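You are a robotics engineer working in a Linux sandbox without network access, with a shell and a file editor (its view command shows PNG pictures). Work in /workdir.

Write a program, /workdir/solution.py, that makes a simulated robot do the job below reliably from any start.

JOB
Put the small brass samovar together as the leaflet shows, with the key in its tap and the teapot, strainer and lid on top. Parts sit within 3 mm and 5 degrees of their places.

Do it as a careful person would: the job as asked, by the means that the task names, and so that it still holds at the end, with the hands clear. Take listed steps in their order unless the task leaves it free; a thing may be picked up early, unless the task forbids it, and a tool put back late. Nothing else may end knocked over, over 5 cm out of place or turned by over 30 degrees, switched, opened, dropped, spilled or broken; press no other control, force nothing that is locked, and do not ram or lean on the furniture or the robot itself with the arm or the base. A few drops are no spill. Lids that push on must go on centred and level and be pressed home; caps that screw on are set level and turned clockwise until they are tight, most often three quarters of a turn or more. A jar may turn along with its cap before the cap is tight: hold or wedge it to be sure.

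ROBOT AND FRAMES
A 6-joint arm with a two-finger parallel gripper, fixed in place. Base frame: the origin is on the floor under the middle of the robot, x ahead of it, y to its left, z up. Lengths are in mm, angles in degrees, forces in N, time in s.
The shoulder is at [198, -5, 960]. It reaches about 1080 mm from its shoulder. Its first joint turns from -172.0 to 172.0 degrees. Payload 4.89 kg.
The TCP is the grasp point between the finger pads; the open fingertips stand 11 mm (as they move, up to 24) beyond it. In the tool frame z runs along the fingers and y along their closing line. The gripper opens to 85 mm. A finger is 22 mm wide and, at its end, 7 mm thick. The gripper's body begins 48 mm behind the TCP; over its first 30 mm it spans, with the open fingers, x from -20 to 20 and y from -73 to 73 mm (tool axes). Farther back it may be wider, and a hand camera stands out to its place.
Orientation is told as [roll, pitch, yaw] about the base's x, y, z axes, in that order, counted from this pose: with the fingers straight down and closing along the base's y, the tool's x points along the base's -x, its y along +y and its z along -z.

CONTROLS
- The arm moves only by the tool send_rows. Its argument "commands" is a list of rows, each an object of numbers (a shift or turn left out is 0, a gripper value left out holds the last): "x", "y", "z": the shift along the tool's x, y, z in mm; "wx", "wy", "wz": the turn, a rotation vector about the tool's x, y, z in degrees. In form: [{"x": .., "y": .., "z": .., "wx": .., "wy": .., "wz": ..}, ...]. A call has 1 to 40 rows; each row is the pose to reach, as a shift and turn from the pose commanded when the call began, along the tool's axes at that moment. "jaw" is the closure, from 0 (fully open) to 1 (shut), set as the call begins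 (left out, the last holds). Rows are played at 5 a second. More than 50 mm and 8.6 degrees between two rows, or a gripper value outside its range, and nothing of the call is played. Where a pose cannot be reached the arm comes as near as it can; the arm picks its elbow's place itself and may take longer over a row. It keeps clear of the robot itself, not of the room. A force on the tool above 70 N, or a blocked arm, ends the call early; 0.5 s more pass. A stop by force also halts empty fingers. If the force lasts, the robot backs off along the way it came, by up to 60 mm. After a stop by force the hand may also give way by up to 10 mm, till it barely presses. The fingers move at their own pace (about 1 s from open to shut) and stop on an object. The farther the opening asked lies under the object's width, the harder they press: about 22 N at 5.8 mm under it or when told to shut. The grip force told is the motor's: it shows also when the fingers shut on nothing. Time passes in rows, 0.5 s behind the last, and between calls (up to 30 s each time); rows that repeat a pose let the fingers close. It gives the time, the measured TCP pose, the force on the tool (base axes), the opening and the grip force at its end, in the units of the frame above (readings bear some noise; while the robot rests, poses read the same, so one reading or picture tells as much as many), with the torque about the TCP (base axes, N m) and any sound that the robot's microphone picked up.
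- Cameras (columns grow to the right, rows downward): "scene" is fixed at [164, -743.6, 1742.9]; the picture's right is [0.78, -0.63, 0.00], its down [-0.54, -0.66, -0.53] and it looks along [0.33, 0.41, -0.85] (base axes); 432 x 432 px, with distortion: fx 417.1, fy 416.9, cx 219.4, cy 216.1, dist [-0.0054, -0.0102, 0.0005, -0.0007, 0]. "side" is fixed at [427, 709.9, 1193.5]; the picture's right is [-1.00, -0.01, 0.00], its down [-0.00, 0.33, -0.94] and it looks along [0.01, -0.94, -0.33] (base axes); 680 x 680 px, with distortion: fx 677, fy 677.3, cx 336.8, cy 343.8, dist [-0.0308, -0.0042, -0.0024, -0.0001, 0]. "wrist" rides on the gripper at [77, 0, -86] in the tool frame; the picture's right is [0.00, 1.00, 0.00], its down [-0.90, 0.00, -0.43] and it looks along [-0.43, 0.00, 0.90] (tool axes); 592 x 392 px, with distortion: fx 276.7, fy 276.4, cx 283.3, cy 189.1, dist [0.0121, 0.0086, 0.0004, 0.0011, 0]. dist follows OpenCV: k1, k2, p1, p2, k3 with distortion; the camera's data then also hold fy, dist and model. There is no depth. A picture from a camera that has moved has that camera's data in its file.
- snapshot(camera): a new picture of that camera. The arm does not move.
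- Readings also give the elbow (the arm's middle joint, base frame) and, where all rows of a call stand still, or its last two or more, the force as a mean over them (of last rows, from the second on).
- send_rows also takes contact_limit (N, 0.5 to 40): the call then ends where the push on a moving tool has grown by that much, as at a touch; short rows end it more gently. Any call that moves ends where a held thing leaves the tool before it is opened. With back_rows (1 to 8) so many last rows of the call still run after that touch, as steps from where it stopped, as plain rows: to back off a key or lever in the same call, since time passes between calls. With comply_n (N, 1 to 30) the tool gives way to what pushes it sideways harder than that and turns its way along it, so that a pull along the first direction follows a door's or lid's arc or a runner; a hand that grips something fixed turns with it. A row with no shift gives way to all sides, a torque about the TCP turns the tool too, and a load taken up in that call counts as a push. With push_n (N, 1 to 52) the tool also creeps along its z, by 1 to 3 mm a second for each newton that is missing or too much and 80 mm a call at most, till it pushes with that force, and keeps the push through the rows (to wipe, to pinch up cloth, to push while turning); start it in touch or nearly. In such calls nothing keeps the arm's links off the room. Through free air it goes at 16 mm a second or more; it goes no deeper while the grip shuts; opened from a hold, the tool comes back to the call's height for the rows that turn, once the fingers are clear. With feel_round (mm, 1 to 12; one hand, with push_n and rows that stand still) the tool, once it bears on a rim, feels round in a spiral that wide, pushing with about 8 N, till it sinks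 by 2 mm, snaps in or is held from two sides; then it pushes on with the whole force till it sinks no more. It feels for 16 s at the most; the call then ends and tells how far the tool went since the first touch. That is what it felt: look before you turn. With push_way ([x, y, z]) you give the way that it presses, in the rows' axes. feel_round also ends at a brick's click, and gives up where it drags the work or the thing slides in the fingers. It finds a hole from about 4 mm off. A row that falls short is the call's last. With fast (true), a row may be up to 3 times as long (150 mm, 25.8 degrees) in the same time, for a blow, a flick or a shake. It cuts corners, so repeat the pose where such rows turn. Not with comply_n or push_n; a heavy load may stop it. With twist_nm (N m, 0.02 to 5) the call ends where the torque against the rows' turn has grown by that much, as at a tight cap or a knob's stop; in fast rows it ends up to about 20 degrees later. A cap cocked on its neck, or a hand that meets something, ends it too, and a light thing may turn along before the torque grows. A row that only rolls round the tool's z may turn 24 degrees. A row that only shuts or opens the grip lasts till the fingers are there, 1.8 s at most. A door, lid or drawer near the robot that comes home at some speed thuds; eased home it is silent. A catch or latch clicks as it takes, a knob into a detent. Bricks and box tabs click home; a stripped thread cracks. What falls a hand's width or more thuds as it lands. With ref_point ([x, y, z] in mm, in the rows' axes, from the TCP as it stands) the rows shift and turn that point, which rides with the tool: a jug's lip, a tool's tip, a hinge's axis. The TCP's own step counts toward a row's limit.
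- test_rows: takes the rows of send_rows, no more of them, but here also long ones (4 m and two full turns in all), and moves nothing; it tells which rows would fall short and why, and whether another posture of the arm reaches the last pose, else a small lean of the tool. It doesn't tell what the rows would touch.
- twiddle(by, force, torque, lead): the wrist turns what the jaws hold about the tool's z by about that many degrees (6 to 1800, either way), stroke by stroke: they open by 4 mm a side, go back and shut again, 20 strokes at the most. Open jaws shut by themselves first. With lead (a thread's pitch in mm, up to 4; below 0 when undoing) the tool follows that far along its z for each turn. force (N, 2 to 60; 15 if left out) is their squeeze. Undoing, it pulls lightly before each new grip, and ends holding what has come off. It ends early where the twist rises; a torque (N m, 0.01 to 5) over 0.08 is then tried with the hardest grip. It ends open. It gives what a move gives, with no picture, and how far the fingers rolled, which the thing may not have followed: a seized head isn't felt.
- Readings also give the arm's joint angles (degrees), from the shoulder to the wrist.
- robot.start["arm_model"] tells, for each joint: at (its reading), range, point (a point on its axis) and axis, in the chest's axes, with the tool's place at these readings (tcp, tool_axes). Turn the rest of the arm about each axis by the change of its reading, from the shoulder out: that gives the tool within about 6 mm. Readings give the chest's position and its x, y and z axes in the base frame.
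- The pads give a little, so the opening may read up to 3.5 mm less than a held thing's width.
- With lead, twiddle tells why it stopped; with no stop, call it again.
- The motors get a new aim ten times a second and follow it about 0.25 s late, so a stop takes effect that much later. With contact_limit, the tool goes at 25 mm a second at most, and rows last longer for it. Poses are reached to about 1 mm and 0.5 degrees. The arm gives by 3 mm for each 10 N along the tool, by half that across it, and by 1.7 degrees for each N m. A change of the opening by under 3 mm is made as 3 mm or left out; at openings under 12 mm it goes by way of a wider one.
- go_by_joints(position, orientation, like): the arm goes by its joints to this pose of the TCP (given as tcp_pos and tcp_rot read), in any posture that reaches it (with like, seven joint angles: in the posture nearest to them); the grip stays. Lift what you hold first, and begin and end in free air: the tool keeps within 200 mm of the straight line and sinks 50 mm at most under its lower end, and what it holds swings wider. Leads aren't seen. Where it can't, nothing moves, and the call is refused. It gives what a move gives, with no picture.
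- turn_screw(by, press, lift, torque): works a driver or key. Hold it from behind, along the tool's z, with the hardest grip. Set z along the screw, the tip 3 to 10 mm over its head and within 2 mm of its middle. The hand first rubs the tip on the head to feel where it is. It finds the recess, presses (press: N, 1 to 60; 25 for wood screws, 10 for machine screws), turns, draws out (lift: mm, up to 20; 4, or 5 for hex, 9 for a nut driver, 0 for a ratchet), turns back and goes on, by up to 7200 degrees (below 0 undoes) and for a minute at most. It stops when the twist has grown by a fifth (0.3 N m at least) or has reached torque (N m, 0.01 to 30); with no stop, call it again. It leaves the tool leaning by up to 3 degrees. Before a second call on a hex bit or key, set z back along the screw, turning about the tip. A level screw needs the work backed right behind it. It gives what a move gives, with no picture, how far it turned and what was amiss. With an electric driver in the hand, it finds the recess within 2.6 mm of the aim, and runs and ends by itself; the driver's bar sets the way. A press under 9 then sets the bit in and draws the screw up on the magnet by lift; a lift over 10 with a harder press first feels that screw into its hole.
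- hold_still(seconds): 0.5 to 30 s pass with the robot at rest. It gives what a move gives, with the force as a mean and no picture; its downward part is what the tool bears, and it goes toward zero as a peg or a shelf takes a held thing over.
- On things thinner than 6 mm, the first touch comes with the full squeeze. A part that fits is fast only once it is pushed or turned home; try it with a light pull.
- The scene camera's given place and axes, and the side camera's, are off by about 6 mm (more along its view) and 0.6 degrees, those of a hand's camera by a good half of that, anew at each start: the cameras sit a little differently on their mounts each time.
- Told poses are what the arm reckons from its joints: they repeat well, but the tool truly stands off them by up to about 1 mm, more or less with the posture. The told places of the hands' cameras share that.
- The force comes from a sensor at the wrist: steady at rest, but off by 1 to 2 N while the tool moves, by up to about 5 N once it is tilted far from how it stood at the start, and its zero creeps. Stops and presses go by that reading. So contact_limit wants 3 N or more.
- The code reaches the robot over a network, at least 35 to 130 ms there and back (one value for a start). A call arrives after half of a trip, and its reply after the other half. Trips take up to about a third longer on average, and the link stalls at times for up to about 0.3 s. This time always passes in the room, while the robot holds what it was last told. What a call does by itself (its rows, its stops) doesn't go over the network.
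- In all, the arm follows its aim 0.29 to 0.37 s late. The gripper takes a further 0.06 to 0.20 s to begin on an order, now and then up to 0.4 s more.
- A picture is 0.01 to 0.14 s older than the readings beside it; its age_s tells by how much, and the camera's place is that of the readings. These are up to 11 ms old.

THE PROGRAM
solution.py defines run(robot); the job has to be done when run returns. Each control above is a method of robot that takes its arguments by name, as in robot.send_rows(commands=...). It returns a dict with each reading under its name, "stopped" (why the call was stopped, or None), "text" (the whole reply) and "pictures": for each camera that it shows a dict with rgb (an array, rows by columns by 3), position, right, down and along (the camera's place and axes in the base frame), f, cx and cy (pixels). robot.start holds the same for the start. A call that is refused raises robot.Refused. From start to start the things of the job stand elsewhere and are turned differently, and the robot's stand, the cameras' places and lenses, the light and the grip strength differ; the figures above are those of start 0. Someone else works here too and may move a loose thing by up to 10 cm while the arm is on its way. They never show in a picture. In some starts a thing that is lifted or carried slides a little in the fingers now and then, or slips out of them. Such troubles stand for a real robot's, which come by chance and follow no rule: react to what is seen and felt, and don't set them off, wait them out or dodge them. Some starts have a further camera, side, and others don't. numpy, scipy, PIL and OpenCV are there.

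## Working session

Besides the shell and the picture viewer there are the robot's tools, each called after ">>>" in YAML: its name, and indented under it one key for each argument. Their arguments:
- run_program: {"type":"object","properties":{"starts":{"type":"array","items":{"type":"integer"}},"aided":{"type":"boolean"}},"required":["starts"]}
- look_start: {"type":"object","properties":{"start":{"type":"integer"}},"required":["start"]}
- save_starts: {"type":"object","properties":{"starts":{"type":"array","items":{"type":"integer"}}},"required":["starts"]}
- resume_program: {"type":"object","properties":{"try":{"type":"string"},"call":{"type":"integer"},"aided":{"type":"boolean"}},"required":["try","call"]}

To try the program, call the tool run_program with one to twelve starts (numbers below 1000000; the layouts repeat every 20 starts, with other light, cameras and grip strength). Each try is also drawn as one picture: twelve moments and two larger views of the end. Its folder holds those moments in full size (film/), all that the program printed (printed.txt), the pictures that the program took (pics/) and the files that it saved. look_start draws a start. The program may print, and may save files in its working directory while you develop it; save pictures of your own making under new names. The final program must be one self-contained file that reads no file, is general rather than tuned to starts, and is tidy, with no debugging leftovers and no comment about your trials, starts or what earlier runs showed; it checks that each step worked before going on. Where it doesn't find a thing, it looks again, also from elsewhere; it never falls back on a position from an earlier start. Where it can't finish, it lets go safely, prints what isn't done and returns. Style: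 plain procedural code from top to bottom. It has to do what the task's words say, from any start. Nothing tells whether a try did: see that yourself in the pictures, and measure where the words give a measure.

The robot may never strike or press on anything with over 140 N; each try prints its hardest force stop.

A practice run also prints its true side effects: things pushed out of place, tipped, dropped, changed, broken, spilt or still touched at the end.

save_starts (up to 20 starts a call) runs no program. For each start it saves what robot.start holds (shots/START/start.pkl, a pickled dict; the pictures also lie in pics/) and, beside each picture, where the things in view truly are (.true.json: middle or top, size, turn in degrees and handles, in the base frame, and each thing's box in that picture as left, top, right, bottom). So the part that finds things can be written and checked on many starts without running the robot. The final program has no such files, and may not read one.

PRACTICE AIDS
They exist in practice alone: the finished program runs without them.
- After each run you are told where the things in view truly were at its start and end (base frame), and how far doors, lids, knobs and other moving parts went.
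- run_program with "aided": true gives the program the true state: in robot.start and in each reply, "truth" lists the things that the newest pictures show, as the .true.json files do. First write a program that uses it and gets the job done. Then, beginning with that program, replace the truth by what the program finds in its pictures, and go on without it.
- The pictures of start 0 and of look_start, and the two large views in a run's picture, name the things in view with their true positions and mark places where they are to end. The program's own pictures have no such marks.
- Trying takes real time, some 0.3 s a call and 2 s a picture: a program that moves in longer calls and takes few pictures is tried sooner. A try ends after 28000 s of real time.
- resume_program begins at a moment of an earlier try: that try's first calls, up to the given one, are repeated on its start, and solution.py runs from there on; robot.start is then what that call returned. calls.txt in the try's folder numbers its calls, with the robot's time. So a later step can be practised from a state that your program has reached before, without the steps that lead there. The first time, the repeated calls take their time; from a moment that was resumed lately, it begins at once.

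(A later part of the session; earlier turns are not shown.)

```bash
cd /workdir && cat src/g_task.py
```

```text
# ---------------------------------------------------------------- the job

def holds(s):
    return max(2.5, s["hold"][0] - 6) <= s["opening"] < s["hold"][0] + 3


def forget_held(s):
    """Notes that the held part has left the hand, and guesses where it came down."""
    name, pose = s["held"][0], s["tool"] @ s["held"][1]
    upright = turn(UP, heading(pose[:3, 0]))
    if over_seat(s, name, pose):
        s["poses"][name] = shift(seat_of(s, name)[:3, 3]) @ upright
    else:
        s["poses"][name] = laid_down(s, name, upright, middle(name, pose))
    s["held"] = None
    s["fallen"].add(name)
    s["lost"].add(name)
    if np.linalg.norm((pose - s["poses"]["foot"])[:2, 3]) < 200:
        s["seated"].discard("key")  # it may have been hit


def check_in_hand(s):
    """Looks how the held part sits in the fingers, and returns the picture."""
    name, held = s["held"]
    if not holds(s):
        set_jaws(s, 0)
        if s["opening"] < 2.5:
            forget_held(s)
        raise GiveUp(f"the {name} slipped from its hold")
    view, about = snapshot(s), frame(held[:3, :3].T, s["hold"][1])

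    def improved(fit, gain, slides, swings, give):
        poses = [shift(-slide * UP) @ s["tool"] @ held @ about @ swung @ inverse(about)
                 for slide in slides for swung in swings]
        slack = (0.4, 0.15, 2, 1 if name == "key" else 0.3, give, 1.2)
        other = best_fit([view], s["mount"], name, poses, slack, about=about)
        return other if other[1][0] > fit[1][0] + gain else fit

    swings = [turn(Y, swung) for swung in (range(-15, 16, 3) if name == "boiler lid" else (-6, 0, 6))]
    fit = improved((None, [-1]), 0, [0], [np.eye(4)], 0.4)
    fit = improved(fit, 0.02, (-8, -5, -2, 2, 4, 6, 8, 11), [np.eye(4)], 0.4)
    fit = improved(fit, 0.08, (0, 5), swings + [turn(X, -9), turn(X, 9)] * (name == "key"), 2)
    if not matched(name, fit[1]):
        fit = improved(fit, 0.08, (0, 6, 14), [turn(Y, swung) for swung in range(-90, 91, 6)], 2)
    if matched(name, fit[1] + 0.03):
        s["held"] = name, inverse(s["tool"]) @ fit[0]
    elif name not in s["fallen"]:
        s["fallen"].add(name)
        raise GiveUp(f"the {name} has shifted in the hand")
    return view


def pick(s, name, views, plan):
    """Takes a part whose pose was just measured, and lifts it."""
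    grip, opening, width = plan["grip"], plan["opening"], plan["hold"][0]
    back = shift(-approach(name, grip, width) * UP)
    travel(s, plan["pose"] @ grip @ back, opening)
    pose, matches = best_fit(views + [snapshot(s)], s["mount"], name, [plan["pose"]], (1, 1), others=others(s, name))
    if not matched(name, matches + [0, 0, 0.08]):
        raise GiveUp(f"the {name} is no longer where it was")
    s["poses"][name], s["hold"] = pose, plan["hold"]
    move_exactly(s, pose @ grip @ back)
    touched = move(s, pose @ grip, pace=5, rest=1, contact_limit=5)
    growth = tip_reach(width) - tip_reach(opening)
    blocked = touched and apply(inverse(s["tool"]) @ pose, grip[:3, 3])[2] + growth > plan["depth"]
    if touched and not blocked:  # the fingertips have met a board, and they reach farther as they close
        move(s, s["tool"] @ shift(-(growth + 1) * UP))
    if not blocked:
        set_jaws(s, 0)
    if blocked or not holds(s):
        s["tried"].append(pose @ grip)
        set_jaws(s, opening)
        move(s, s["tool"] @ back, pace=10)
        raise GiveUp(f"the fingers did not get hold of the {name}")
    centred = inverse(s["tool"]) @ pose
    centred[1, 3] = inverse(grip)[1, 3]
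    s["held"] = name, centred
    del s["poses"][name]
    lift_clear(s, 25 + SEATS[name][2] * (over_seat(s, name, pose) or name == "key" and pose[2, 3] > s["table"] + 5))
    check_in_hand(s)


def lower(s, tool, depth):
    """Lowers the held part to its place, feeling for a rim on the way. Returns how far it stays short."""
    free = np.array(s["reply"]["wrist_force"])
    move(s, shift((depth + 3) * UP) @ tool, pace=4, contact_limit=4)
    for height in (depth - 1.5, max(depth - 5, 3), 0):
        for _ in range(3):
            pace = 1 if s["tool"][2, 3] - tool[2, 3] < height + 8 else 2
            stopped = move(s, shift(height * UP) @ tool, pace=pace, rest=3, contact_limit=3)
            push = np.array(s["reply"]["wrist_force"]) - free
            if push[2] > 1.5 or not stopped:
                break
        if push[2] > 1.5 or np.linalg.norm(push) > 4:
            break
    return s["tool"][2, 3] - tool[2, 3]


def release(s):
    (name, held), width = s["held"], s["hold"][0]
    set_jaws(s, s["opening"] + 9)
    s["poses"][name], s["held"] = s["tool"] @ held, None
    move(s, s["tool"] @ shift(-approach(name, inverse(held), width) * UP), pace=8)


def put_down(s, places):
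    """Sets the held part down on the table, in the one of the poses that suits best."""
    name, grip = s["held"][0], inverse(s["held"][1])
    place = best_place(s, obstacles(s), name, places, grip, s["hold"][0], floor=-3)[1]
    if place is None:
        raise GiveUp(f"there is no place to set the {name} down")
    carry(s, shift(35 * UP) @ place @ grip)
    if holds(s):
        check_in_hand(s)
    lower(s, place @ inverse(s["held"][1]), 6)
    release(s)
    if place[2, 2] > 0.99 and name != "key":
        s["fallen"].discard(name)
    else:
        s["fallen"].add(name)


def let_go(s):
    """Frees the hand safely: a part that is still held goes down on a free spot, turned as little as may be."""
    if s["held"]:
        name, pose = s["held"][0], s["tool"] @ s["held"][1]
        nearest = np.eye(4) if pose[2, 2] > 0.7 else pose
        try:
            put_down(s, table_choices(s, name, pose[:3, 3], [nearest]))
        except GiveUp:
            if s["held"]:
                drop = bottom(name, s["tool"] @ s["held"][1]) - s["table"]
                move(s, shift(-drop * UP) @ s["tool"], pace=4, contact_limit=3)
                release(s)
        s["fallen"].add(name)


def push_aside(s, name):
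    """Pushes a part that cannot be gripped where it lies a little way over the cloth."""
    above, beside, _, end = plan_push(s, name)
    s["tried"].append(beside)
    travel(s, above, 0)
    if move(s, beside, pace=5, contact_limit=4):
        move(s, shift(2 * UP) @ s["tool"])
    start = s["tool"]
    move(s, shift((end - beside)[:3, 3]) @ start, pace=5, contact_limit=8)
    s["poses"][name] = shift(0.8 * (s["tool"] - start)[:3, 3]) @ s["poses"][name]
    s["fallen"].add(name)
    s["lost"].add(name)
    move(s, s["tool"] @ inverse(beside) @ above, pace=10)


def overlook(s, tree, below, above):
    """A pose near the one above the seat, from which the part below shows well past the held part."""
    (name, held), load, choices = s["held"], held_points(s), []
    needed = min(12, clearance(s, tree, above, s["opening"], load) - 1)
    for radius, bearing in [(0, 0), *product((30, 55, 80, 105), range(0, 360, 45))]:
        *way, tool = [shift(share * radius * apply(turn(UP, bearing), X)) @ above for share in (0.35, 0.7, 1)]
        if radius == 0 or reachable(s, tool) and all(clearance(s, tree, pose, s["opening"], load) > needed
                                                     for pose in (tool, *way)):
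            view, blockers = dict(s["view"], tool=tool, opening=s["opening"]), others(s, below) + [(name, tool @ held)]
            shown = len(visible_edges(view, s["mount"], below, s["poses"][below], blockers)[0])
            choices.append((shown, 1.5 * radius + np.linalg.norm(hub(s, tool) - hub(s, s["tool"])), tool))
    enough = 0.55 * max(shown for shown, _, _ in choices)
    return min((choice for choice in choices if choice[0] >= enough), key=lambda choice: choice[1])[2]


def put_on(s):
    """Carries the held part to the samovar and sets it on its seat. Returns False if the samovar has moved."""
    name, width = s["held"][0], s["hold"][0]
    (below, _, depth), tree = SEATS[name], obstacles(s)

    def seated_tool(miss):
        """The part is set toward the samovar's axis, as far as its play allows, so that errors don't add up."""
        grip = inverse(s["held"][1])
        seat = best_place(s, tree, name, seats, grip, width)[1]
        if seat is None:
            raise GiveUp(f"the hand has no room to set the {name} on")
        seats[:] = [seat]
        target = seat_of(s, name)[:3, 3]
        inward = (s["poses"]["foot"][:3, 3] - target) * [1, 1, 0] * (name != "key")
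        target = target + miss + unit(inward) * min(np.linalg.norm(inward), 0.7) + (0.8 if name == "key" else 0.3) * UP
        return frame(seat[:3, :3], target) @ grip

    seats = seat_choices(s, name)
    for miss in (0 * X, 0 * X, 1.3 * X, -1.3 * X, 1.3 * Y, -1.3 * Y):
        carry(s, overlook(s, tree, below, hover(name) @ seated_tool(miss)))
        view = check_in_hand(s)
        in_place = remeasure(s, below, [view], others(s, below) + [(name, s["tool"] @ s["held"][1])])
        if not in_place and name not in s["fallen"]:
            return False
        move(s, hover(name) @ seated_tool(miss), shift((depth + 8) * UP) @ seated_tool(miss), pace=15, spin=4)
        check_in_hand(s)
        tool = seated_tool(miss)
        move_exactly(s, shift((depth + 8) * UP) @ tool)
        short = lower(s, tool, depth) - stand_off(name, inverse(s["held"][1]), width)
        if short < (2.5 if name == "boiler lid" else min(depth, 9) - 3.5) and holds(s):
            release(s)
            s["fallen"].discard(name)
            return True
        move(s, hover(name) @ tool, pace=6)
        check_in_hand(s)
    raise GiveUp(f"the {name} does not go into its seat")


def work_on(s, name):
    """Finds a part. Unless it sits in its place, takes it one step nearer to that."""
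    views, below = locate(s, name), SEATS[name][0]
    if over_seat(s, name, s["poses"][name]):
        for part in {below, "boiler"} & (s["seated"] | {"foot"}):
            remeasure(s, part, views, others(s, part))
        if np.all(seat_error(s, name) < (2.5, 2, 3.5, 3.5)):
            s["seated"].add(name)
            s["fallen"].discard(name)
            return
    if name == "boiler":
        choose_tap_heading(s)
    plan = plan_move(s, name)
    if not plan:
        push_aside(s, name)
        return
    pick(s, name, views, plan)
    if not plan["direct"]:
        put_down(s, plan["places"])
    elif not put_on(s):
        let_go(s)
        find_samovar(s)


def assemble(s):
    """Puts the parts on in the leaflet's order. A step that goes wrong is begun afresh, a few times."""
    rounds = dict.fromkeys(SEATS, 0)
    while len(s["seated"]) < len(SEATS):
        name = next(part for part in SEATS if part not in s["seated"])
        rounds[name] += 1
        if rounds[name] > 10:
            raise GiveUp(f"the {name} could not be put on")
        try:
            work_on(s, name)
        except (GiveUp, s["robot"].Refused) as trouble:
            print(f"Trying again: {trouble}.")
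            let_go(s)


def run(robot):
    start = robot.start
    s = dict(robot=robot, offset=np.zeros(3), mount=TOLD_MOUNT, table=740.0, held=None, poses={}, seated=set(),
             fallen=set(), lost=set(), tried=[],
             shoulder=np.add(start["arm_model"]["point"][0], start["chest position"]))
    note(s, start)
    try:
        take_stock(s)
        assemble(s)
        print("The samovar is put together.")
    except (GiveUp, robot.Refused) as trouble:
        print(f"Stopped: {trouble}. Not put on: {', '.join(part for part in SEATS if part not in s['seated'])}.")
    move(s, within_reach(s, shift(80 * UP) @ s["tool"]))
```

```bash
cd /workdir && cat src/f_plan.py src/e_look.py
```

```text
# ---------------------------------------------------------------- choosing grips and places

# Where a part can be held, best first: width, the point between the pads, how far the fingertips may
# pass that point, and the closing directions. Deep holds keep a part that slides a little.
ALL_ROUND, CROSSWISE = range(0, 180, 15), (90, 75, 105)
HOLDS = {
    "grate": [(56, (0, 0, 24), 15, ALL_ROUND), (56, (0, 0, 2), 15, ALL_ROUND)],
    "boiler": [(35, (0, 0, 129), 20, ALL_ROUND), (57, (0, 0, 2), 15, ALL_ROUND)],
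    "key": [(30, (0, 0, 32.5), 18, (0,)), (5, (0, 0, 37), 12, (90,))],
    "boiler lid": [(14, (42, 0, 30), 10, CROSSWISE), (14, (-42, 0, 30), 10, CROSSWISE)],
    "crown": [(59, (0, 0, 34.5), 20, ALL_ROUND), (47, (0, 0, 2), 15, ALL_ROUND)],
    "teapot": [(79, (0, 0, 31), 18, CROSSWISE), (49, (0, 0, 4), 9, (0, 15, 165)), (48, (0, 0, 60), 9, ALL_ROUND)],
    "strainer": [(49, (0, 0, 35), 12, ALL_ROUND), (40, (0, 0, 10), 15, ALL_ROUND)],
    "teapot lid": [(14, (0, 0, 26), 9, ALL_ROUND), (50, (0, 0, 8), 12, ALL_ROUND)],
}
LYING = {"grate": (Y, 90), "boiler": (X, 90), "key": (X, 100), "boiler lid": (Y, 90), "crown": (Y, 76),
         "teapot": (X, 70), "strainer": (Y, 81), "teapot lid": (Y, 131)}  # the turn that lays a part on its side


def grip_frame(hold, closing, lean, slant, aside, depth):
    """The tool's pose in the part's frame. It leans about the closing line, and slants across it."""
    return (shift(hold[1]) @ turn(UP, closing - 90) @ turn(X, slant) @ turn(Y, 180 + lean)
            @ shift(aside, 0, depth - tip_reach(hold[0])))


def approach(name, grip, width):
    """How far the hand stands back from a grip for its fingertips to clear the part."""
    points = apply(inverse(grip), SHAPES[name]["cloud"])
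    return tip_reach(width) - points[np.abs(points[:, 0]) < 30, 2].min() + 18


def clear_of_part(name, grip, width):
    """Whether the hand gets into a grip without touching the part."""
    shape = SHAPES[name]
    points = apply(inverse(grip), np.vstack([shape["skin"][:, :3], shape["circles"][:, :3]]))
    points = points[points[:, 2] < 30]
    return all(box_gap(points + back * UP, hand_boxes(min(width + more, 85))) > 0.8
               for back, more in ((1, 4.5), (0, 14), (20, 8), (40, 8)))


def stand_off(name, grip, width):
    """How far a held part stays over its seat: the fingertips stop the strainer on the teapot's rim."""
    return np.clip(34.5 - apply(grip, tip_reach(width) * UP)[2], 0, 16) if name == "strainer" else 0


def room(s, tree, tools, opening):
    """The least gap that the hand has in any of the poses; none where one is out of reach."""
    if not all(reachable(s, tool) for tool in tools):
        return -np.inf
    return min(clearance(s, tree, tool, opening) for tool in tools)


def tightness(gap):
    return np.inf if gap < 1.5 else 4 * max(0, 9 - gap) + 0.3 * max(0, 25 - gap)


def awkwardness(s, tool):
    return 0.03 * abs(arm_posture(tool, s["shoulder"])[1]) + 25 * abs(tool[2, 1]) + 0.5 * angle(tool[:3, 2], -UP)


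def times_tried(s, tool, within):
    return sum(np.linalg.norm((tool - tried)[:3, 3]) < within and angle(tool[:3, 2], tried[:3, 2]) < 12
               for tried in s["tried"])


def best_place(s, tree, name, places, grip, width, floor=0.9):
    """Of the poses for a part, the one that suits a hand with this grip best, as (cost, pose)."""
    best = np.inf, None
    for place in places:
        tool = shift(stand_off(name, grip, width) * UP) @ place @ grip
        if tool[2, 2] < -0.35 and lowest(place @ grip, hand_boxes(width)) > s["table"] + floor:
            cost = awkwardness(s, tool)
            if cost < best[0]:
                way = [tool, hover(name) @ tool, tool @ shift(-approach(name, grip, width) * UP)]
                cost += tightness(room(s, tree, way, min(width + 9, 85)))
            best = min(best, (cost, place), key=lambda choice: choice[0])
    return best


def grip_choices(s, name):
    """All grips that come from above, cheapest first, as (cost, the part's pose, arguments of grip_frame)."""
    choices, floor, upright = [], bottom(name, s["poses"][name]), s["poses"][name][2, 2] > 0.8
    slants = (0,) if name != "key" else (0, -9, 9) if upright else (0, -9, 9, -20, 20)
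    asides = (0,) if upright else (0, -8.5, 8.5) if name == "key" else (0, -6, 6)
    for rank, hold in enumerate(HOLDS[name]):
        boxes, depths = hand_boxes(hold[0]), hold[2] - np.array([0, 1, 2.5, 5, 8, 10, 12, 15])
        for k, closing in enumerate(np.r_[hold[3], np.add(hold[3], 180)]):
            pose = s["poses"][name]
            if name not in PERIOD:
                pose, closing = pose @ turn(UP, closing), 90
            for lean, slant, aside in product(range(-180, 180, 5), slants, asides):
                tool = pose @ grip_frame(hold, closing, lean, slant, aside, 0)
                if tool[2, 2] < -0.35 and abs(tool[2, 1]) < 0.45:
                    hidden = apply(inverse(tool), middle(name, pose))[0] < -30
                    cost = (awkwardness(s, tool) + 0.4 * abs(lean) + abs(slant) + abs(aside) + 15 * hidden
                            + 40 * rank * (name != "boiler lid") + 2 * (k % len(hold[3])) * (len(hold[3]) == 3))
                    deepest = np.floor(2 * (lowest(tool, boxes) - floor - 1) / -tool[2, 2]) / 2
                    choices += [(cost + 4 * (hold[2] - depth) + 5 * max(0, 7 - depth), pose,
                                 (hold, closing, lean, slant, aside, depth))
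                                for depth in np.unique(np.minimum(depths, deepest)) if depth >= 2]
    return sorted(choices, key=lambda choice: choice[0])


def plan_grip(s, name, places):
    """The best grip that suits both the part where it is and one of the places for it, or None."""
    tree, placings, best = obstacles(s, [name]), {}, dict(cost=np.inf)
    for cost, pose, choice in grip_choices(s, name):
        if cost >= best["cost"]:
            break
        grip, width = grip_frame(*choice), choice[0][0]
        cost += 30 * (lowest(pose @ grip, hand_boxes(width)) < s["table"] + BOARD + 1)
        cost += 80 * times_tried(s, pose @ grip, 5)
        if cost + placings.get(choice, 0) >= best["cost"] or room(s, tree, [pose @ grip], width + 4) < 1.5:
            continue
        if choice not in placings:
            clear = clear_of_part(name, grip, width)
            placings[choice] = best_place(s, tree, name, places, grip, width)[0] if clear else np.inf
        cost += placings[choice]
        if cost < best["cost"]:
            way = [pose @ grip @ shift(-back * UP) for back in np.linspace(0, approach(name, grip, width), 3)]
            extra, opening = min((tightness(room(s, tree, way, opening)) + width + 14 - opening, opening)
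                                 for opening in (min(width + 14, 85), min(width + 8, 85)))
            if cost + extra < best["cost"]:
                best = dict(cost=cost + extra, pose=pose, grip=grip, hold=choice[0], depth=choice[-1], opening=opening)
    return best if best["cost"] < np.inf else None


def choose_tap_heading(s):
    """Points the tap where the key can be put in and the boiler is least in the way."""
    tree, seat = obstacles(s, ["boiler", "grate"]), seat_of(s, "boiler")[:3, 3]
    loose = [pose[:2, 3] for name, pose in s["poses"].items() if name in SEATS and name not in ("grate", "boiler")]
    toward_robot = heading(s["shoulder"] - seat)

    def cost(tap):
        boiler = shift(seat) @ turn(UP, tap + 90)
        cloud = apply(boiler, SHAPES["boiler"]["cloud"])
        hand = boiler @ shift(SEATS["key"][1]) @ turn(UP, -90) @ turn(X, 180) @ shift(0, 0, -37)
        crowding = sum(max(0, 85 - np.linalg.norm(cloud[:, :2] - spot, axis=1).min()) for spot in loose)
        return (tightness(tree.query(cloud)[0].min() - 3) + tightness(room(s, tree, spun(hand, (-14, 14)), 50))
                + crowding + 0.05 * abs(wrap(tap - toward_robot)))

    s["tap heading"] = min(range(0, 360, 10), key=cost)


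def seat_choices(s, name):
    seat = seat_of(s, name)
    if name == "boiler":
        return [shift(seat[:3, 3]) @ turn(UP, s["tap heading"] + 90)]
    return spun(seat, range(0, 360, PERIOD.get(name, 20)))


def table_choices(s, name, near, turns):
    """Poses for a part, turned from upright as given, at a few free spots on the bare cloth."""
    radius = max(SHAPES[name]["radius"], SHAPES[name]["height"] / 2)
    cells = s["bare cloth"][s["bare cloth"][:, 2] > min(radius, 45) + 5, :2]
    gaps = cKDTree(obstacles(s, [name]).data[:, :2]).query(cells)[0] - radius
    strain = np.abs(np.linalg.norm(cells - s["shoulder"][:2], axis=1) - 540)
    costs = (np.linalg.norm(cells - near[:2], axis=1) + 5 * np.maximum(0, 70 - gaps) + 3 * np.maximum(0, strain - 100)
             + 5 * np.array([max(0, 110 - inside_cloth(s, cell)) for cell in cells]))
    spots = []
    for cell in cells[gaps > 15][np.argsort(costs[gaps > 15])]:
        if len(spots) < 3 and all(np.linalg.norm(cell - spot) > 90 for spot in spots):
            spots.append(cell)
    poses = [laid_down(s, name, turn(UP, yaw) @ turned, spot)
             for spot in spots for turned in turns for yaw in range(0, 360, 30)]
    return [pose for pose in poses if pose[:2, 2] @ unit((s["shoulder"] - pose[:3, 3])[:2]) < 0.3]  # top end outward


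def lying_turns(name):
    axis, tilt = LYING[name]
    return [turn(axis, tilt), turn(axis, -tilt)]


def plan_move(s, name):
    """A grip and the places that it leads to: the seat, else the table, there upright, on its side or as it is."""
    pose = s["poses"][name]
    stages = [None] * bool(pose[2, 2] > 0.8 or name == "key") + [[np.eye(4)]]
    stages += [lying_turns(name)] * bool(pose[2, 2] < -0.5) + [[pose]] * bool(pose[2, 2] <= 0.8)
    for turns in stages:
        places = seat_choices(s, name) if turns is None else table_choices(s, name, pose[:3, 3], turns)
        if turns and turns[0] is pose:
            places = [place for place in places if np.linalg.norm(pose_error(place, pose) * [1, 1, 1, 80, 80, 80]) > 60]
        plan = plan_grip(s, name, places)
        if plan:
            return dict(plan, places=places, direct=turns is None)
    return None


def plan_push(s, name):
    """Poses in which the shut fingers come down beside a part and draw it to where there is more room."""
    tree, pose, choices = obstacles(s, [name]), s["poses"][name], []
    cloud, centre = apply(pose, SHAPES[name]["cloud"]), middle(name, pose)
    part, floor = cKDTree(cloud), max(cloud[:, 2].min(), s["table"]) + 2.5 + 0.15 * np.ptp(cloud[:, 2])
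    for bearing in range(0, 360, 30):
        way = apply(turn(UP, bearing), X)
        gaps = [min(tree.query(cloud + far * way)[0].min(), 120) for far in (0, 15, 35, 60)]
        if min(gaps) < min(gaps[0], 8) - 0.5 or inside_cloth(s, centre + 60 * way) < 50:
            continue
        to_cloth = np.linalg.norm(s["bare cloth"][:, :2] - (centre + 60 * way)[:2], axis=1).min()
        for side, lean, roll in [(0, 0, roll) for roll in ROLLS] + list(product(range(0, 360, 45), (20, 40), ROLLS)):
            tool = tool_pose(s, centre, apply(turn(UP, side) @ turn(X, lean), -UP), roll)
            tool = shift(centre - apply(tool, tip_reach(0) * UP)) @ tool
            tool = shift((((cloud - centre) @ way).min() - 20) * way + (floor - lowest(tool, hand_boxes(0))) * UP) @ tool
            choices.append((awkwardness(s, tool) + 80 * times_tried(s, tool, 15) + to_cloth - gaps[-1], way, tool))
    for _, way, tool in sorted(choices, key=lambda choice: choice[0]):
        poses = [tool @ shift(-(np.ptp(cloud[:, 2]) + 25) * UP), tool, shift(40 * way) @ tool, shift(72 * way) @ tool]
        if room(s, tree, poses, 0) > 4 and room(s, part, poses[:2], 0) > 2:
            return poses
    raise GiveUp(f"the hand has no room to get at the {name}")


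# ---------------------------------------------------------------- where the parts belong

# In the leaflet's order: the part below, the seat on it, and how deep the part sinks in or over it.
SEATS = {
    "grate": ("foot", (0, 0, 36), 10),
    "boiler": ("grate", (0, 0, 26), 8),
    "key": ("boiler", (0, -80, 25), 16.5),
    "boiler lid": ("boiler", (0, 0, 98), 22),
    "crown": ("boiler lid", (0, 0, 27), 15),
    "teapot": ("crown", (0, 0, 27), 9),
    "strainer": ("teapot", (0, 0, 30), 34),
    "teapot lid": ("strainer", (0, 0, 29), 7),
}


def seat_of(s, name):
    """Where a part belongs: level, on the part below, and turned like the boiler."""
    below, place, _ = SEATS[name]
    yaw = heading(s["poses"]["boiler"][:3, 0]) if "boiler" in s["seated"] else 0
    return shift(apply(s["poses"][below], place)) @ turn(UP, yaw)


def hover(name):
    """The shift to where a part hangs free over its seat; the boiler lid's skirt has to clear the chimney."""
    return shift((SEATS[name][2] + (48 if name == "boiler lid" else 30)) * UP)


def over_seat(s, name, pose):
    if name not in SEATS:
        return False
    offset = (pose - seat_of(s, name))[:3, 3]
    return np.hypot(*offset[:2]) < 45 and offset[2] > -12


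def seat_error(s, name):
    """How far a part is off its seat: mm sideways, mm in height, degrees of lean and of turn."""
    seat, pose, half_depth = seat_of(s, name), s["poses"][name], SEATS[name][2] / 2 * UP
    keyed = name in PERIOD and name != "boiler"
    yaw = wrap(heading(pose[:3, 0]) - heading(seat[:3, 0]), PERIOD[name]) if keyed else 0
    offset = apply(pose, half_depth) - apply(seat, half_depth)
    return np.array([np.hypot(*offset[:2]), abs(offset[2]), angle(pose[:3, 2], UP), abs(yaw)])


# ---------------------------------------------------------------- looking

SURVEY = [(500, 250), (500, -40), (500, -330), (500, -620), (770, -620), (770, -330), (770, -40), (770, 250)]
ROLLS = np.arange(-150, 151, 25)


def survey(s, roll=0):
    """Pictures of the whole table, taken from above the height of the leaflet."""
    spots = SURVEY if s["tool"][1, 3] > -200 else [SURVEY[k] for k in (3, 2, 1, 0, 7, 6, 5, 4)]
    move(s, within_reach(s, shift(0, 0, max(0, s["table"] + 325 - s["tool"][2, 3])) @ s["tool"]))
    return [look_from(s, viewpoint(s, np.array([x, y, s["table"]]), 455, [roll])) for x, y in spots]


def wide_views(s, target):
    return [look_from(s, viewpoint(s, target, 400, rolls)) for rolls in ((-50, -25, -75), (50, 25, 75))]


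def close_views(s, name, pose):
    """Two close pictures of a part, from different sides."""
    shape = SHAPES[name]
    target, distance = apply(pose, 0.75 * shape["height"] * UP), 135 + 0.75 * shape["radius"]
    roll, views = arm_posture(s["tool"], s["shoulder"])[1], []

    def shows(tool):
        view = dict(s["view"], tool=tool, opening=85)
        counts = [len(visible_edges(view, s["mount"], name, pose, known)[0]) for known in (others(s, name), [])]
        return counts[0] > (0.3 if over_seat(s, name, pose) else 0.65) * counts[1]

    for apart in (0, 100):
        rolls = sorted(ROLLS, key=lambda r: abs(abs(r - roll) - apart) + 0.1 * abs(r))
        views.append(look_from(s, viewpoint(s, target, distance, rolls, suits=shows)))
        roll = arm_posture(s["tool"], s["shoulder"])[1]
    return [clues(s, view, []) for view in views]


def matched(name, matches):
    return matches.min() > (0.33 if name == "key" else 0.42)


def settle_on_seat(s, views, name, pose):
    """Like settle, for a part that is in its seat or lies askew on it."""
    seat = shift(seat_of(s, name)[:3, 3]) @ turn(UP, heading(pose[:3, 0]))
    fits = [refine(s, views, name, [seat, pose, shift(4 * UP) @ seat], (2, 3))]
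    if name in s["fallen"] or not matched(name, fits[0][1] - 0.1):
        poses = [leaning for z in range(0, 30, 5) for lean, count in ((0, 1), (12, 8), (24, 12))
                 for leaning in leaned(shift(z * UP) @ seat, SHAPES[name]["height"] / 2, lean, count)]
        found = search(s, softened(views, seat[:3, 3], 1.1), name, poses, 20, 2)
        fits.append(refine(s, views, name, [pose for _, pose in found[:5]], (5, 8)))
    for floor in seat[2, 3] - s["table"] + np.array([SEATS[name][2], -8]):
        if name in s["fallen"] and not any(matched(name, fit[1] - 0.1) for fit in fits):
            fits.append(refine(s, views, name, tumbled_poses(s, views, name, seat[:3, 3], 24, floor), (5, 8)))
    return max(fits, key=lambda fit: fit[1].sum() + 0.15 * (fit is fits[0]))


def candidates(s, name):
    """Poses that a part may have: the last known, then what wider and wider looks show."""
    if name in s["poses"]:
        last = s["poses"][name]
        if name not in s["lost"] or over_seat(s, name, last):
            yield last
        views = wide_views(s, np.r_[last[:2, 3], s["table"]])
        yield from [pose for score, pose in detect(s, views, name)[:2] if score > 0.06]
    for roll in (0, 60):
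        yield from [pose for score, pose in detect(s, survey(s, roll), name)[:3] if score > 0.05]
        s["fallen"] |= {name} & set(SEATS)


def locate(s, name):
    """Finds a part, on the table or on its seat, and measures its pose from close by. Returns the pictures."""
    for pose in candidates(s, name):
        for _ in range(2):
            s["poses"][name] = pose
            views = close_views(s, name, pose)
            if over_seat(s, name, pose):
                pose, matches = settle_on_seat(s, views, name, pose)
                found = matched(name, matches - 0.1 * (name in s["fallen"]))
            else:
                pose, matches = settle(s, views, name, pose, 14)
                found = (matched(name, matches) and not collides(s, name, pose)
                         and (name not in s["fallen"] or search(s, views, name, [pose], 0, 1)[0][0] > 0.15))
            if found:
                s["poses"][name] = pose
                s["lost"].discard(name)
                return views
            if matches.max() < 0.42:
                break
    raise GiveUp(f"the {name} was not found")


def remeasure(s, name, views, known):
    """Corrects the pose of a part of the samovar a little. Returns False if it doesn't show where it was."""
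    pose, matches, _ = fit_pose(views, s["mount"], name, s["poses"][name], (0.5, 0.5, 0.05, 0.05, 0.05, 0.3), known)
    if np.all(matches > 0.42):
        s["poses"][name] = pose
    return not np.all(matches < 0.26)


def find_samovar(s):
    """Finds the samovar again after it has shifted, by its highest part. Parts that are gone count as loose."""
    if not s["seated"]:
        locate(s, "foot")
        return
    name = [part for part in SEATS if part in s["seated"] and part != "key"][-1]
    before = s["poses"][name]
    views = softened([clues(s, view, []) for view in wide_views(s, middle(name, before))], before[:3, 3], 2)
    move_samovar(s, search(s, views, name, [before], 110, 4)[0][1] @ inverse(before))
    views = close_views(s, name, s["poses"][name])
    pose, matches = refine(s, views, name, [s["poses"][name]], (4, 4, 1, 1, 1, 10))
    if matched(name, matches - 0.08):
        change = pose @ inverse(s["poses"][name])
        yaw = wrap(heading(change[:3, 0]), PERIOD[name]) if name in PERIOD else 0
        move_samovar(s, shift(*pose[:2, 3], 0) @ turn(UP, yaw) @ shift(*-s["poses"][name][:2, 3], 0))
        return
    move_samovar(s, before @ inverse(s["poses"][name]))
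    for part in {name, "key"} if name == "boiler" else {name}:
        s["seated"].discard(part)
        s["fallen"].add(part)
        s["poses"].pop(part, None)
    find_samovar(s)


def move_samovar(s, change):
    for part in s["seated"] | {"foot"}:
        s["poses"][part] = change @ s["poses"][part]


def calibrate(s):
    """Finds how the camera truly sits on the hand, from pictures of the foot taken from all sides."""
    reaches = (18, 10, 7, 5, 4, 3, 2, 2, 1.5, 1.5)
    for pose in candidates(s, "foot"):
        s["poses"]["foot"], views = pose, []
        for roll, lean in ((0, 0), (-115, 0), (115, 0), (0, 28), (0, -22)):
            tool = viewpoint(s, apply(pose, 30 * UP), 195, [roll, 0.8 * roll], lean)
            views.append(look_from(s, tool))
            if not fit_pose(views[-1:], s["mount"], "foot", pose, (15, 2), others(s, "foot"), reaches)[1][0] > 0.4:
                break
        else:
            pose, matches, mount = fit_pose(views, s["mount"], "foot", pose, (15, 15, 5, 0.3, 0.3, 0.3),
                                            others(s, "foot"), reaches, free_mount=True)
            if matched("foot", matches):
                s["poses"]["foot"] = pose
                s.update(mount=mount, table=pose[2, 3])
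                return
    raise GiveUp("the foot was not found")


def take_stock(s):
    """Finds all things on the table, and calibrates the camera on the way."""
    views = survey(s)
    s["cloth"] = cloth_colour(s, views)
    s["bare cloth"] = bare_cloth(s, views)
    if len(s["bare cloth"]) < 500:
        raise GiveUp("the hand camera's pictures don't show the table")
    s["cloth outline"] = cv2.convexHull(np.float32(s["bare cloth"][:, :2]))
    score, pose = detect_leaflet(s, views)
    if score > 0.06:
        s["poses"]["leaflet"] = pose
    for name in ("boiler", "foot"):
        s["poses"].update({name: pose for score, pose in detect(s, views, name)[:1] if score > 0.1})
    calibrate(s)
    foot = s["poses"].pop("foot")  # the survey shows the foot where it stood at that time
    for name in ("boiler", "foot", "boiler lid", "teapot", "crown", "grate", "strainer", "teapot lid", "holder", "key"):
        least = 0.05 if name == "key" else 0.17
        s["poses"].update({name: pose for score, pose in detect(s, views, name)[:1] if score > least})
    s["poses"]["foot"] = foot
```

```bash
cd /workdir && cat src/a_shapes.py; cat sumry.py; cat drop.py
```

```text
"""Assembles the small brass samovar as its leaflet shows.

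Every part is modelled as a few turned (lathe) pieces. The hand camera finds the
parts by matching the models' outlines to its pictures, on the table, in the hand
and on the growing samovar. Lengths are in mm and poses are 4 x 4 matrices.
"""
from itertools import product

import cv2
import numpy as np
from scipy.sparse.csgraph import dijkstra
from scipy.spatial import cKDTree
from scipy.spatial.transform import Rotation

X, Y, UP = np.eye(3)
BOARD = 9.0  # thickness of the felt boards


# ---------------------------------------------------------------- geometry

def unit(v):
    v = np.asarray(v, float)
    return v / np.maximum(np.linalg.norm(v, axis=-1, keepdims=True), 1e-9)


def frame(rot=np.eye(3), pos=(0, 0, 0)):
    pose = np.eye(4)
    pose[:3, :3], pose[:3, 3] = rot, pos
    return pose


def shift(*xyz):
    return frame(pos=np.ravel(xyz))


def turn(axis, degrees):
    return frame(Rotation.from_rotvec(unit(axis) * degrees, degrees=True).as_matrix())


def inverse(pose):
    return frame(pose[:3, :3].T, -pose[:3, :3].T @ pose[:3, 3])


def apply(pose, points):
    return np.asarray(points, float) @ pose[:3, :3].T + pose[:3, 3]


def angle(a, b):
    return np.degrees(np.arccos(np.clip(unit(a) @ unit(b), -1, 1)))


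def wrap(degrees, period=360):
    return (degrees + period / 2) % period - period / 2


def heading(v):
    return np.degrees(np.arctan2(v[1], v[0]))


def swing(a, b):
    """The shortest rotation that takes direction a to direction b."""
    axis = np.cross(a, b)
    return turn(axis if np.linalg.norm(axis) > 1e-9 else np.cross(a, [1, 0.1, 0]), angle(a, b))


# ---------------------------------------------------------------- shapes

def lathe(colour, profile, origin=(0, 0, 0), axis=UP):
    """A turned piece. The profile runs anticlockwise; (r, z, 1) marks a crease that shows."""
    return [(colour, profile, shift(origin) @ swing(UP, axis))]


def pipe(colour, *joints):
    """A bent rod through joints (x, y, z, radius)."""
    pieces = []
    for a, b in zip(np.array(joints[:-1], float), np.array(joints[1:], float)):
        length = np.linalg.norm(b[:3] - a[:3])
        pieces += lathe(colour, [(0, 0), (a[3], 0, -1), (b[3], length, -1), (0, length)], a[:3], b[:3] - a[:3])
    return pieces


PIECES = {
    "foot": lathe("brass", [
        (0, 0), (51.5, 0), (52.2, 5.8, 1), (47, 8.5), (44, 9), (29, 20), (24.5, 27), (25, 31), (30.3, 31),
        (31.2, 36, 1), (22.2, 36), (22.2, 41.5), (19.6, 46, 1), (0, 46)]),
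    "grate": lathe("brass", [
        (22.8, 0, 1), (28.5, 0), (28.5, 3), (27, 6), (27, 20), (28.4, 22), (28.4, 26, 1), (22.2, 26), (22.2, 29.5),
        (19.6, 34), (17.8, 34, 1), (17.8, 30), (0, 30), (0, 28), (17.8, 28), (17.8, 22, 1), (22.8, 21)]),
    "boiler": lathe("brass", [
        (0, 0), (28.5, 0), (28.5, 5), (27, 8), (38.8, 17), (47.9, 28), (54, 39), (53.7, 43), (53.7, 91), (54.7, 94),
        (54.9, 104.8, 1), (51.1, 104.8, 1), (51, 40), (17.2, 40), (17.2, 140), (15.1, 140, 1), (15.1, 10), (0, 10)])
    + lathe("brass", [(0, 17), (6, 18), (7.5, 25), (8.5, 39), (9.1, 41.2, 1), (5.1, 41.2, 1), (5, 25), (0, 25)],
            (0, -80, 0))
    + pipe("brass", (0, -50, 31, 5), (0, -73, 31, 5))
    + pipe("brass", (0, -87, 31, 4), (0, -95, 31, 4), (0, -99.5, 26, 4), (0, -102, 9, 4))
    + [piece for s in (-1, 1) for piece in
       lathe("wood", [(0, -18), (4.7, -18), (6.8, -10), (6.8, 10), (4.7, 18), (0, 18)], (79 * s, 0, 97), Y)
       + pipe("brass", (49 * s, 22, 77, 2.5), (68 * s, 22, 80, 2.5), (79 * s, 22, 97, 2.5))
       + pipe("brass", (49 * s, -22, 77, 2.5), (68 * s, -22, 80, 2.5), (79 * s, -22, 97, 2.5))],
    "key": lathe("brass", [
        (0, 0), (2.9, 0), (4.2, 3), (4, 17), (7.35, 17), (7.35, 20.1, 1), (4, 22.6), (3.5, 27), (0, 27)])
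    + [piece for centre in ((-7.1, 0, 32.2), (7.1, 0, 32.2), (0, 0, 42.3)) for piece in
       lathe("brass", [(4.45, -2.1, 1), (7, -2.1, 1), (7, 2.1, 1), (4.45, 2.1, 1)], centre, Y)],
    "boiler lid": lathe("brass", [
        (47.7, 0), (50, 0), (51, 6), (55.7, 6.3), (56.3, 9.5, 1), (42.7, 16), (24.5, 21.5), (24.3, 27, 1),
        (18.6, 27, 1), (18.6, 20, -1), (47, 6)])
    + [piece for s in (-1, 1) for piece in
       lathe("wood", [(0, 20), (4.2, 20), (7.2, 26.5), (6.4, 33), (4.6, 38), (0, 38)], (42 * s, 0, 0))],
    "crown": lathe("brass", [
        (19.1, 0), (23.5, 0), (23.5, 3), (22.2, 6), (22, 17), (27.4, 25), (29.3, 33.5), (30.2, 36, 1), (27.1, 36, 1),
        (25.4, 27), (19.3, 25.6)]),
    "teapot": lathe("pale", [
        (0, 0), (24.3, 0), (24.5, 9), (33.4, 15), (38.8, 23.6), (40.7, 32), (39.1, 41.4), (32.5, 51.4), (24, 56),
        (24.3, 64, 1), (21.2, 64, 1), (20.4, 55), (35, 35), (22, 12), (0, 12)])
    + pipe("pale", (-37, 0, 27, 7), (-50, 0, 33, 6), (-57, 0, 48, 4.5), (-69, 0, 63, 3.5))
    + pipe("pale", (30, 0, 51, 3.7), (47, 0, 57, 3.7), (57, 0, 52.5, 3.7), (60, 0, 43, 3.7), (55, 0, 33, 3.7),
           (38, 0, 25, 3.7)),
    "strainer": lathe("pale", [
        (0, 0), (16.7, 0), (19.6, 3.5), (19.8, 34), (24.2, 34), (24.7, 36, 1), (18.4, 36, 1), (18, 3), (0, 2)]),
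    "teapot lid": lathe("pale", [
        (0, 8), (12.6, 8), (12.6, 0, 1), (15, 0), (16, 7), (24.7, 7), (25.2, 8.8), (17.4, 14.5), (6, 17), (0, 17)])
    + lathe("brass", [(0, 17), (4, 17), (6.9, 20.7), (7.1, 29), (3.8, 32), (0, 32)]),
    "holder": lathe("pine", [(0, 0), (13, 0), (13, 22, 1), (4.7, 22, 1), (4.7, 4), (0, 4)]),
}


def build_shape(pieces):
    """Samples a part's circles, its flanks and its skin, and fills a 1 mm grid with its body."""
    circles, flanks, skin, colours = [], [], [], []
    for colour, profile, place in pieces:
        corner = np.array([v[:2] for v in profile], float)
        side = np.roll(corner, -1, 0) - corner
        normal = unit(side[:, ::-1] * [1, -1])
        rot = place[:3, :3]

        def around(r, spacing):
            phi = np.linspace(0, 2 * np.pi, max(6, int(2 * np.pi * r / spacing)), endpoint=False)
            return np.c_[np.cos(phi), np.sin(phi), 0 * phi] @ rot.T

        for k, (r, z) in enumerate(corner):
            mark = profile[k][2] if len(profile[k]) > 2 else 0
            convex = normal[k - 1] @ side[k] < 0
            if r > 0 and mark >= 0 and convex:
                out = around(r, np.clip(r / 12, 1.2, 4))
                circles.append(np.c_[apply(place, z * UP) + r * out, np.cross(rot[:, 2], out),
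                                     normal[k - 1, 0] * out + normal[k - 1, 1] * rot[:, 2],
                                     normal[k, 0] * out + normal[k, 1] * rot[:, 2], np.full(len(out), mark)])
            count = max(1, round(np.linalg.norm(side[k]) / 3))
            for r, z in corner[k] + np.outer((np.arange(count) + 0.5) / count, side[k]):
                if r > 0:
                    flanks.append(np.r_[apply(place, z * UP), rot[:, 2], r, normal[k]])
                    out = around(r, 3.5)
                    skin.append(np.c_[apply(place, z * UP) + r * out, normal[k, 0] * out + normal[k, 1] * rot[:, 2]])
                    colours += [colour] * len(out)
    circles, skin = np.vstack(circles), np.vstack(skin)
    cloud = np.vstack([circles[:, :3], skin[:, :3]])
    low = np.floor(cloud.min(0)) - 3
    body = np.zeros((np.ceil(cloud.max(0)) + 4 - low).astype(int), bool)
    for _, profile, place in pieces:
        corner = np.array([v[:2] for v in profile], float)
        z0, (radius, z1) = corner[:, 1].min() - 1, corner.max(0) + 1
        section = np.zeros((int(4 * (z1 - z0)) + 1, int(4 * radius) + 1), np.uint8)
        cv2.fillPoly(section, [np.int32(np.round(4 * (corner - [0, z0])))], 1)
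        box = apply(place, [(x, y, z) for x in (-radius, radius) for y in (-radius, radius) for z in (z0, z1)]) - low
        span = [slice(max(0, int(a)), min(n, int(b) + 1)) for a, b, n in zip(box.min(0), box.max(0), body.shape)]
        local = apply(inverse(place), np.moveaxis(np.mgrid[tuple(span)], 0, -1) + low)
        row = np.clip(np.round(4 * (local[..., 2] - z0)), 0, section.shape[0] - 1).astype(int)
        col = np.clip(np.round(4 * np.hypot(local[..., 0], local[..., 1])), 0, section.shape[1] - 1).astype(int)
        body[tuple(span)] |= section[row, col] > 0
    sparse = cloud[np.unique(np.floor(cloud / 4), axis=0, return_index=True)[1]]
    return dict(circles=circles, flanks=np.array(flanks), skin=skin, colours=np.array(colours), cloud=sparse,
                spacing=4, body=body, low=low, height=cloud[:, 2].max(), radius=np.hypot(*cloud[:, :2].T).max())


def build_leaflet(half=210, foot=96, ridge=39, height=265):
    """The leaflet stands like a tent; only its front is matched."""
    slope, normal = np.array([0, foot + ridge, height]), unit([0, -height, foot + ridge])
    corners = np.array([(-half, -foot, 0), (half, -foot, 0), (half, ridge, height), (-half, ridge, height)], float)
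    edges = [np.r_[point, unit(b - a), normal, np.cross(unit(b - a), normal), 1]
             for a, b in zip(corners, np.roll(corners, -1, 0)) for point in np.linspace(a, b, 40)[1:-1]]
    front = np.array([(x, -foot, 0) + f * slope for x in np.linspace(-half, half, 43) for f in np.linspace(0, 1, 31)])
    back = front + np.outer(1 - front[:, 2] / height, (0, 2 * foot, 0))
    return dict(circles=np.array(edges), flanks=np.zeros((0, 9)), skin=np.c_[front, np.tile(normal, (len(front), 1))],
                colours=np.full(len(front), "pale"), cloud=np.vstack([front, back]), spacing=10,
                body=np.zeros((2, 2, 2), bool), low=np.zeros(3), height=height, radius=half)


SHAPES = {name: build_shape(pieces) for name, pieces in PIECES.items()} | {"leaflet": build_leaflet()}
PERIOD = {"boiler": 360, "key": 180, "boiler lid": 180, "teapot": 360}  # of the parts that are not round
BODY_RADIUS = {"boiler": 57, "teapot": 42}  # beyond it lie the limbs that tell front from back


def outline(shape, eye):
    """Points, tangents and outward directions of the edges that face an eye (part's frame)."""
    c = shape["circles"]
    sight = unit(eye - c[:, :3])
    before, after = (sight * c[:, 6:9]).sum(1), (sight * c[:, 9:12]).sum(1)
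    c = c[(before * after < 0) | ((c[:, 12] > 0) & (before > 0))]
    points, tangents, outward = [c[:, :3]], [c[:, 3:6]], [unit(c[:, 6:9] + c[:, 9:12])]
    f = shape["flanks"][np.abs(shape["flanks"][:, 7]) > 0.1]
    centre, axis, r, n_r, n_z = f[:, :3], f[:, 3:6], f[:, 6:7], f[:, 7:8], f[:, 8:9]
    along = ((eye - centre) * axis).sum(1, keepdims=True)
    across = eye - centre - along * axis
    cos = (r - n_z / n_r * along) / np.maximum(np.linalg.norm(across, axis=1, keepdims=True), 1e-6)
    keep = (np.abs(cos) < 0.95).ravel() & (n_r.ravel() > 0)
    for side in (-1, 1):
        out = cos * unit(across) + side * np.sqrt(np.maximum(0, 1 - cos ** 2)) * np.cross(axis, unit(across))
        points.append((centre + r * out)[keep])
        tangents.append((n_r * axis - n_z * out)[keep])
        outward.append((n_r * out + n_z * axis)[keep])
    return np.vstack(points), np.vstack(tangents), np.vstack(outward)


def hidden_by_part(shape, points, eye):
    """Which sight lines from points to an eye pass through a part (all in the part's frame)."""
    size = np.array(shape["body"].shape)
    start, way = points - shape["low"], unit(eye - points) + 1e-9
    ends = np.stack([-start / way, (size - 1 - start) / way])
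    near, far = np.maximum(ends.min(0).max(1), 1.5), ends.max(0).min(1)
    hidden, crossing = np.zeros(len(points), bool), far > near
    if crossing.any():
        steps = np.minimum(near[crossing, None] + np.arange(0, (far - near).max(), 1.2), far[crossing, None])
        cell = (start[crossing, None] + steps[..., None] * way[crossing, None] + 0.5).astype(np.int32)
        hidden[crossing] = shape["body"][cell[..., 0], cell[..., 1], cell[..., 2]].any(1)
    return hidden


# ---------------------------------------------------------------- the robot's own shape

TOLD_MOUNT = shift(76.8, 0, -86.2) @ turn(UP, 90) @ turn(X, -25.5)


def tip_reach(opening):
    """How far the fingertips stand beyond the TCP."""
    return np.sqrt(57.5 ** 2 - (opening / 2 - 5.7) ** 2) - 33


def hand_boxes(opening):
    """Fingers, links, palm and camera as boxes (low corner, high corner) in the tool frame."""
    h, tip = opening / 2, tip_reach(opening)
    finger = np.array([[(-11, h, tip - 38), (11, h + 7.5, tip)],
                       [(-7.5, h + 7, tip - 38), (7.5, h + 14.5, tip - 6)],
                       [(-14, h, tip - 46), (14, h + 22, tip - 35)],
                       [(-18, h, tip - 58), (18, h + 33, tip - 42)],
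                       [(-20, min(h, 6), -95), (20, max(h + 33, 63), tip - 55)]])
    other = np.sort(finger * [1, -1, 1], axis=1)
    return np.concatenate([finger, other, [[(-38, -43, -150), (38, 43, -70)], [(30, -30, -150), (102, 30, -70)]]])


def hidden_by_hand(opening, points, eye):
    """Which sight lines from points to the hand's camera pass the fingers (tool frame)."""
    boxes = hand_boxes(opening)[:-1] + np.array([-1.0, 1.0])[:, None] * [0.8, 0.2, 0.8]
    ends = (boxes[None] - points[:, None, None]) / (eye - points + 1e-9)[:, None, None]
    return (np.maximum(ends.min(2).max(2), 0) < np.minimum(ends.max(2).min(2), 1)).any(1)


def arm_posture(tool, shoulder):
    """Shoulder-to-wrist span, wrist roll and its zero direction, and the links as (from, to, radius)."""
    way = tool[:3, 2]
    knuckle = tool[:3, 3] - 242 * way
    flat = knuckle - shoulder
    pan = np.arctan2(flat[1], flat[0]) - np.arcsin(min(1, 134 / max(np.hypot(*flat[:2]), 1)))
    ahead, left = np.array([np.cos(pan), np.sin(pan), 0]), np.array([-np.sin(pan), np.cos(pan), 0])
    zero = unit(np.cross(left, way))
    wrist = knuckle + 100 * zero
    x, z = (wrist - shoulder) @ ahead, wrist[2] - shoulder[2]
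    span = np.hypot(x, z)
    rise = np.arctan2(z, x) + np.arccos(np.clip((span ** 2 + 425 ** 2 - 392 ** 2) / (2 * 425 * span), -1, 1))
    elbow = shoulder + 425 * (np.cos(rise) * ahead + np.sin(rise) * UP)
    roll = np.degrees(np.arctan2(np.cross(zero, tool[:3, 0]) @ way, zero @ tool[:3, 0]))
    links = [(knuckle + 95 * way, knuckle - 25 * way, 48), (knuckle, wrist + 25 * zero, 48),
             (wrist, wrist - 150 * left, 48), (wrist - 127 * left, elbow + 7 * left, 48),
             (elbow - 10 * left, elbow + 165 * left, 66), (elbow + 138 * left, shoulder + 138 * left, 62)]
    return span, roll, zero, links
# sumry.py RUN [starts]: the unusual lines of the logs
import sys,glob,re
for d in sorted(glob.glob(f'runs/{sys.argv[1]}_start*'),key=lambda d:int(d.split('start')[1])):
    if sys.argv[2:] and d.split('start')[1] not in sys.argv[2:]: continue
    print('==',d,open(d+'/printed.txt').read().strip().split('\n')[-1][-200:]); part=''; seen={}
    for l in open(d+'/log.txt'):
        l=l.rstrip(); w=l.split(); odd=False
        if len(w)<4: continue
        k=w[3]
        nums=lambda key:[float(x) for x in re.search(key+r' ?\[([^\]]*)\]',l).group(1).split()] if re.search(key+r' ?\[',l) else [0]
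        if k=='locate': part=l.split('locate ')[1].split(' [')[0]; seen[part]=seen.get(part,0)+1; odd=False
        if k=='survey': seen[k]=seen.get(k,0)+1; odd=seen[k]>1
        if k=='take_stock': odd='missing []' not in l
        if k in('locate','check_in_hand','inspect'):
            m=re.search(r'tilt ([\d.]+)/(\d+) dyaw (\S+)',l)
            odd|=not m or max(map(abs,nums('err')))>2.6 or abs(float(m[1])-float(m[2]))>2.2 or abs(float(m[3]))>2.5 or max(map(abs,nums('change')))>1.3 or max(nums('seat'))>2
        elif k=='plan_move': odd=float(w[5])>22 or 'False' in l or float(w[11])>70
        elif k=='lower': odd=float(w[5])>2 or max(map(abs,nums('force')))>4.5
        elif k=='remeasure': odd='MOVED' in l or min(map(float,re.search(r'\[([^\]]*)\] n',l.split('remeasure')[1])[1].split()))<0.31
        elif k=='STOP': odd='changed' not in l and 'force on the tool c' not in l
        elif k not in('survey','take_stock','round','way'): odd=True
        if k=='forget_held' or 'slipped from' in l or 'held thing left' in l and 'row 1' in l: odd=False
        if k=='locate' and 'tilt' in l and float(re.search(r'tilt ([\d.]+)',l)[1])>25: odd=True
        if odd and 'put together' not in l: print('  ',part,'|',re.sub(r'\s+',' ',l)[:170])
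# drop.py p lo hi parts... : dev build that drops parts on purpose
import sys,os
os.system('./build.sh dev'); parts=[a.replace('_',' ') for a in sys.argv[4:]] or ['grate','boiler','key','boiler lid','crown','teapot','strainer','teapot lid']
t=open('solution.py').read().replace('#DROP#','_DROP='+repr(dict(p=float(sys.argv[1]),range=(float(sys.argv[2]),float(sys.argv[3])),parts=parts))); open('solution.py','w').write(t)
```

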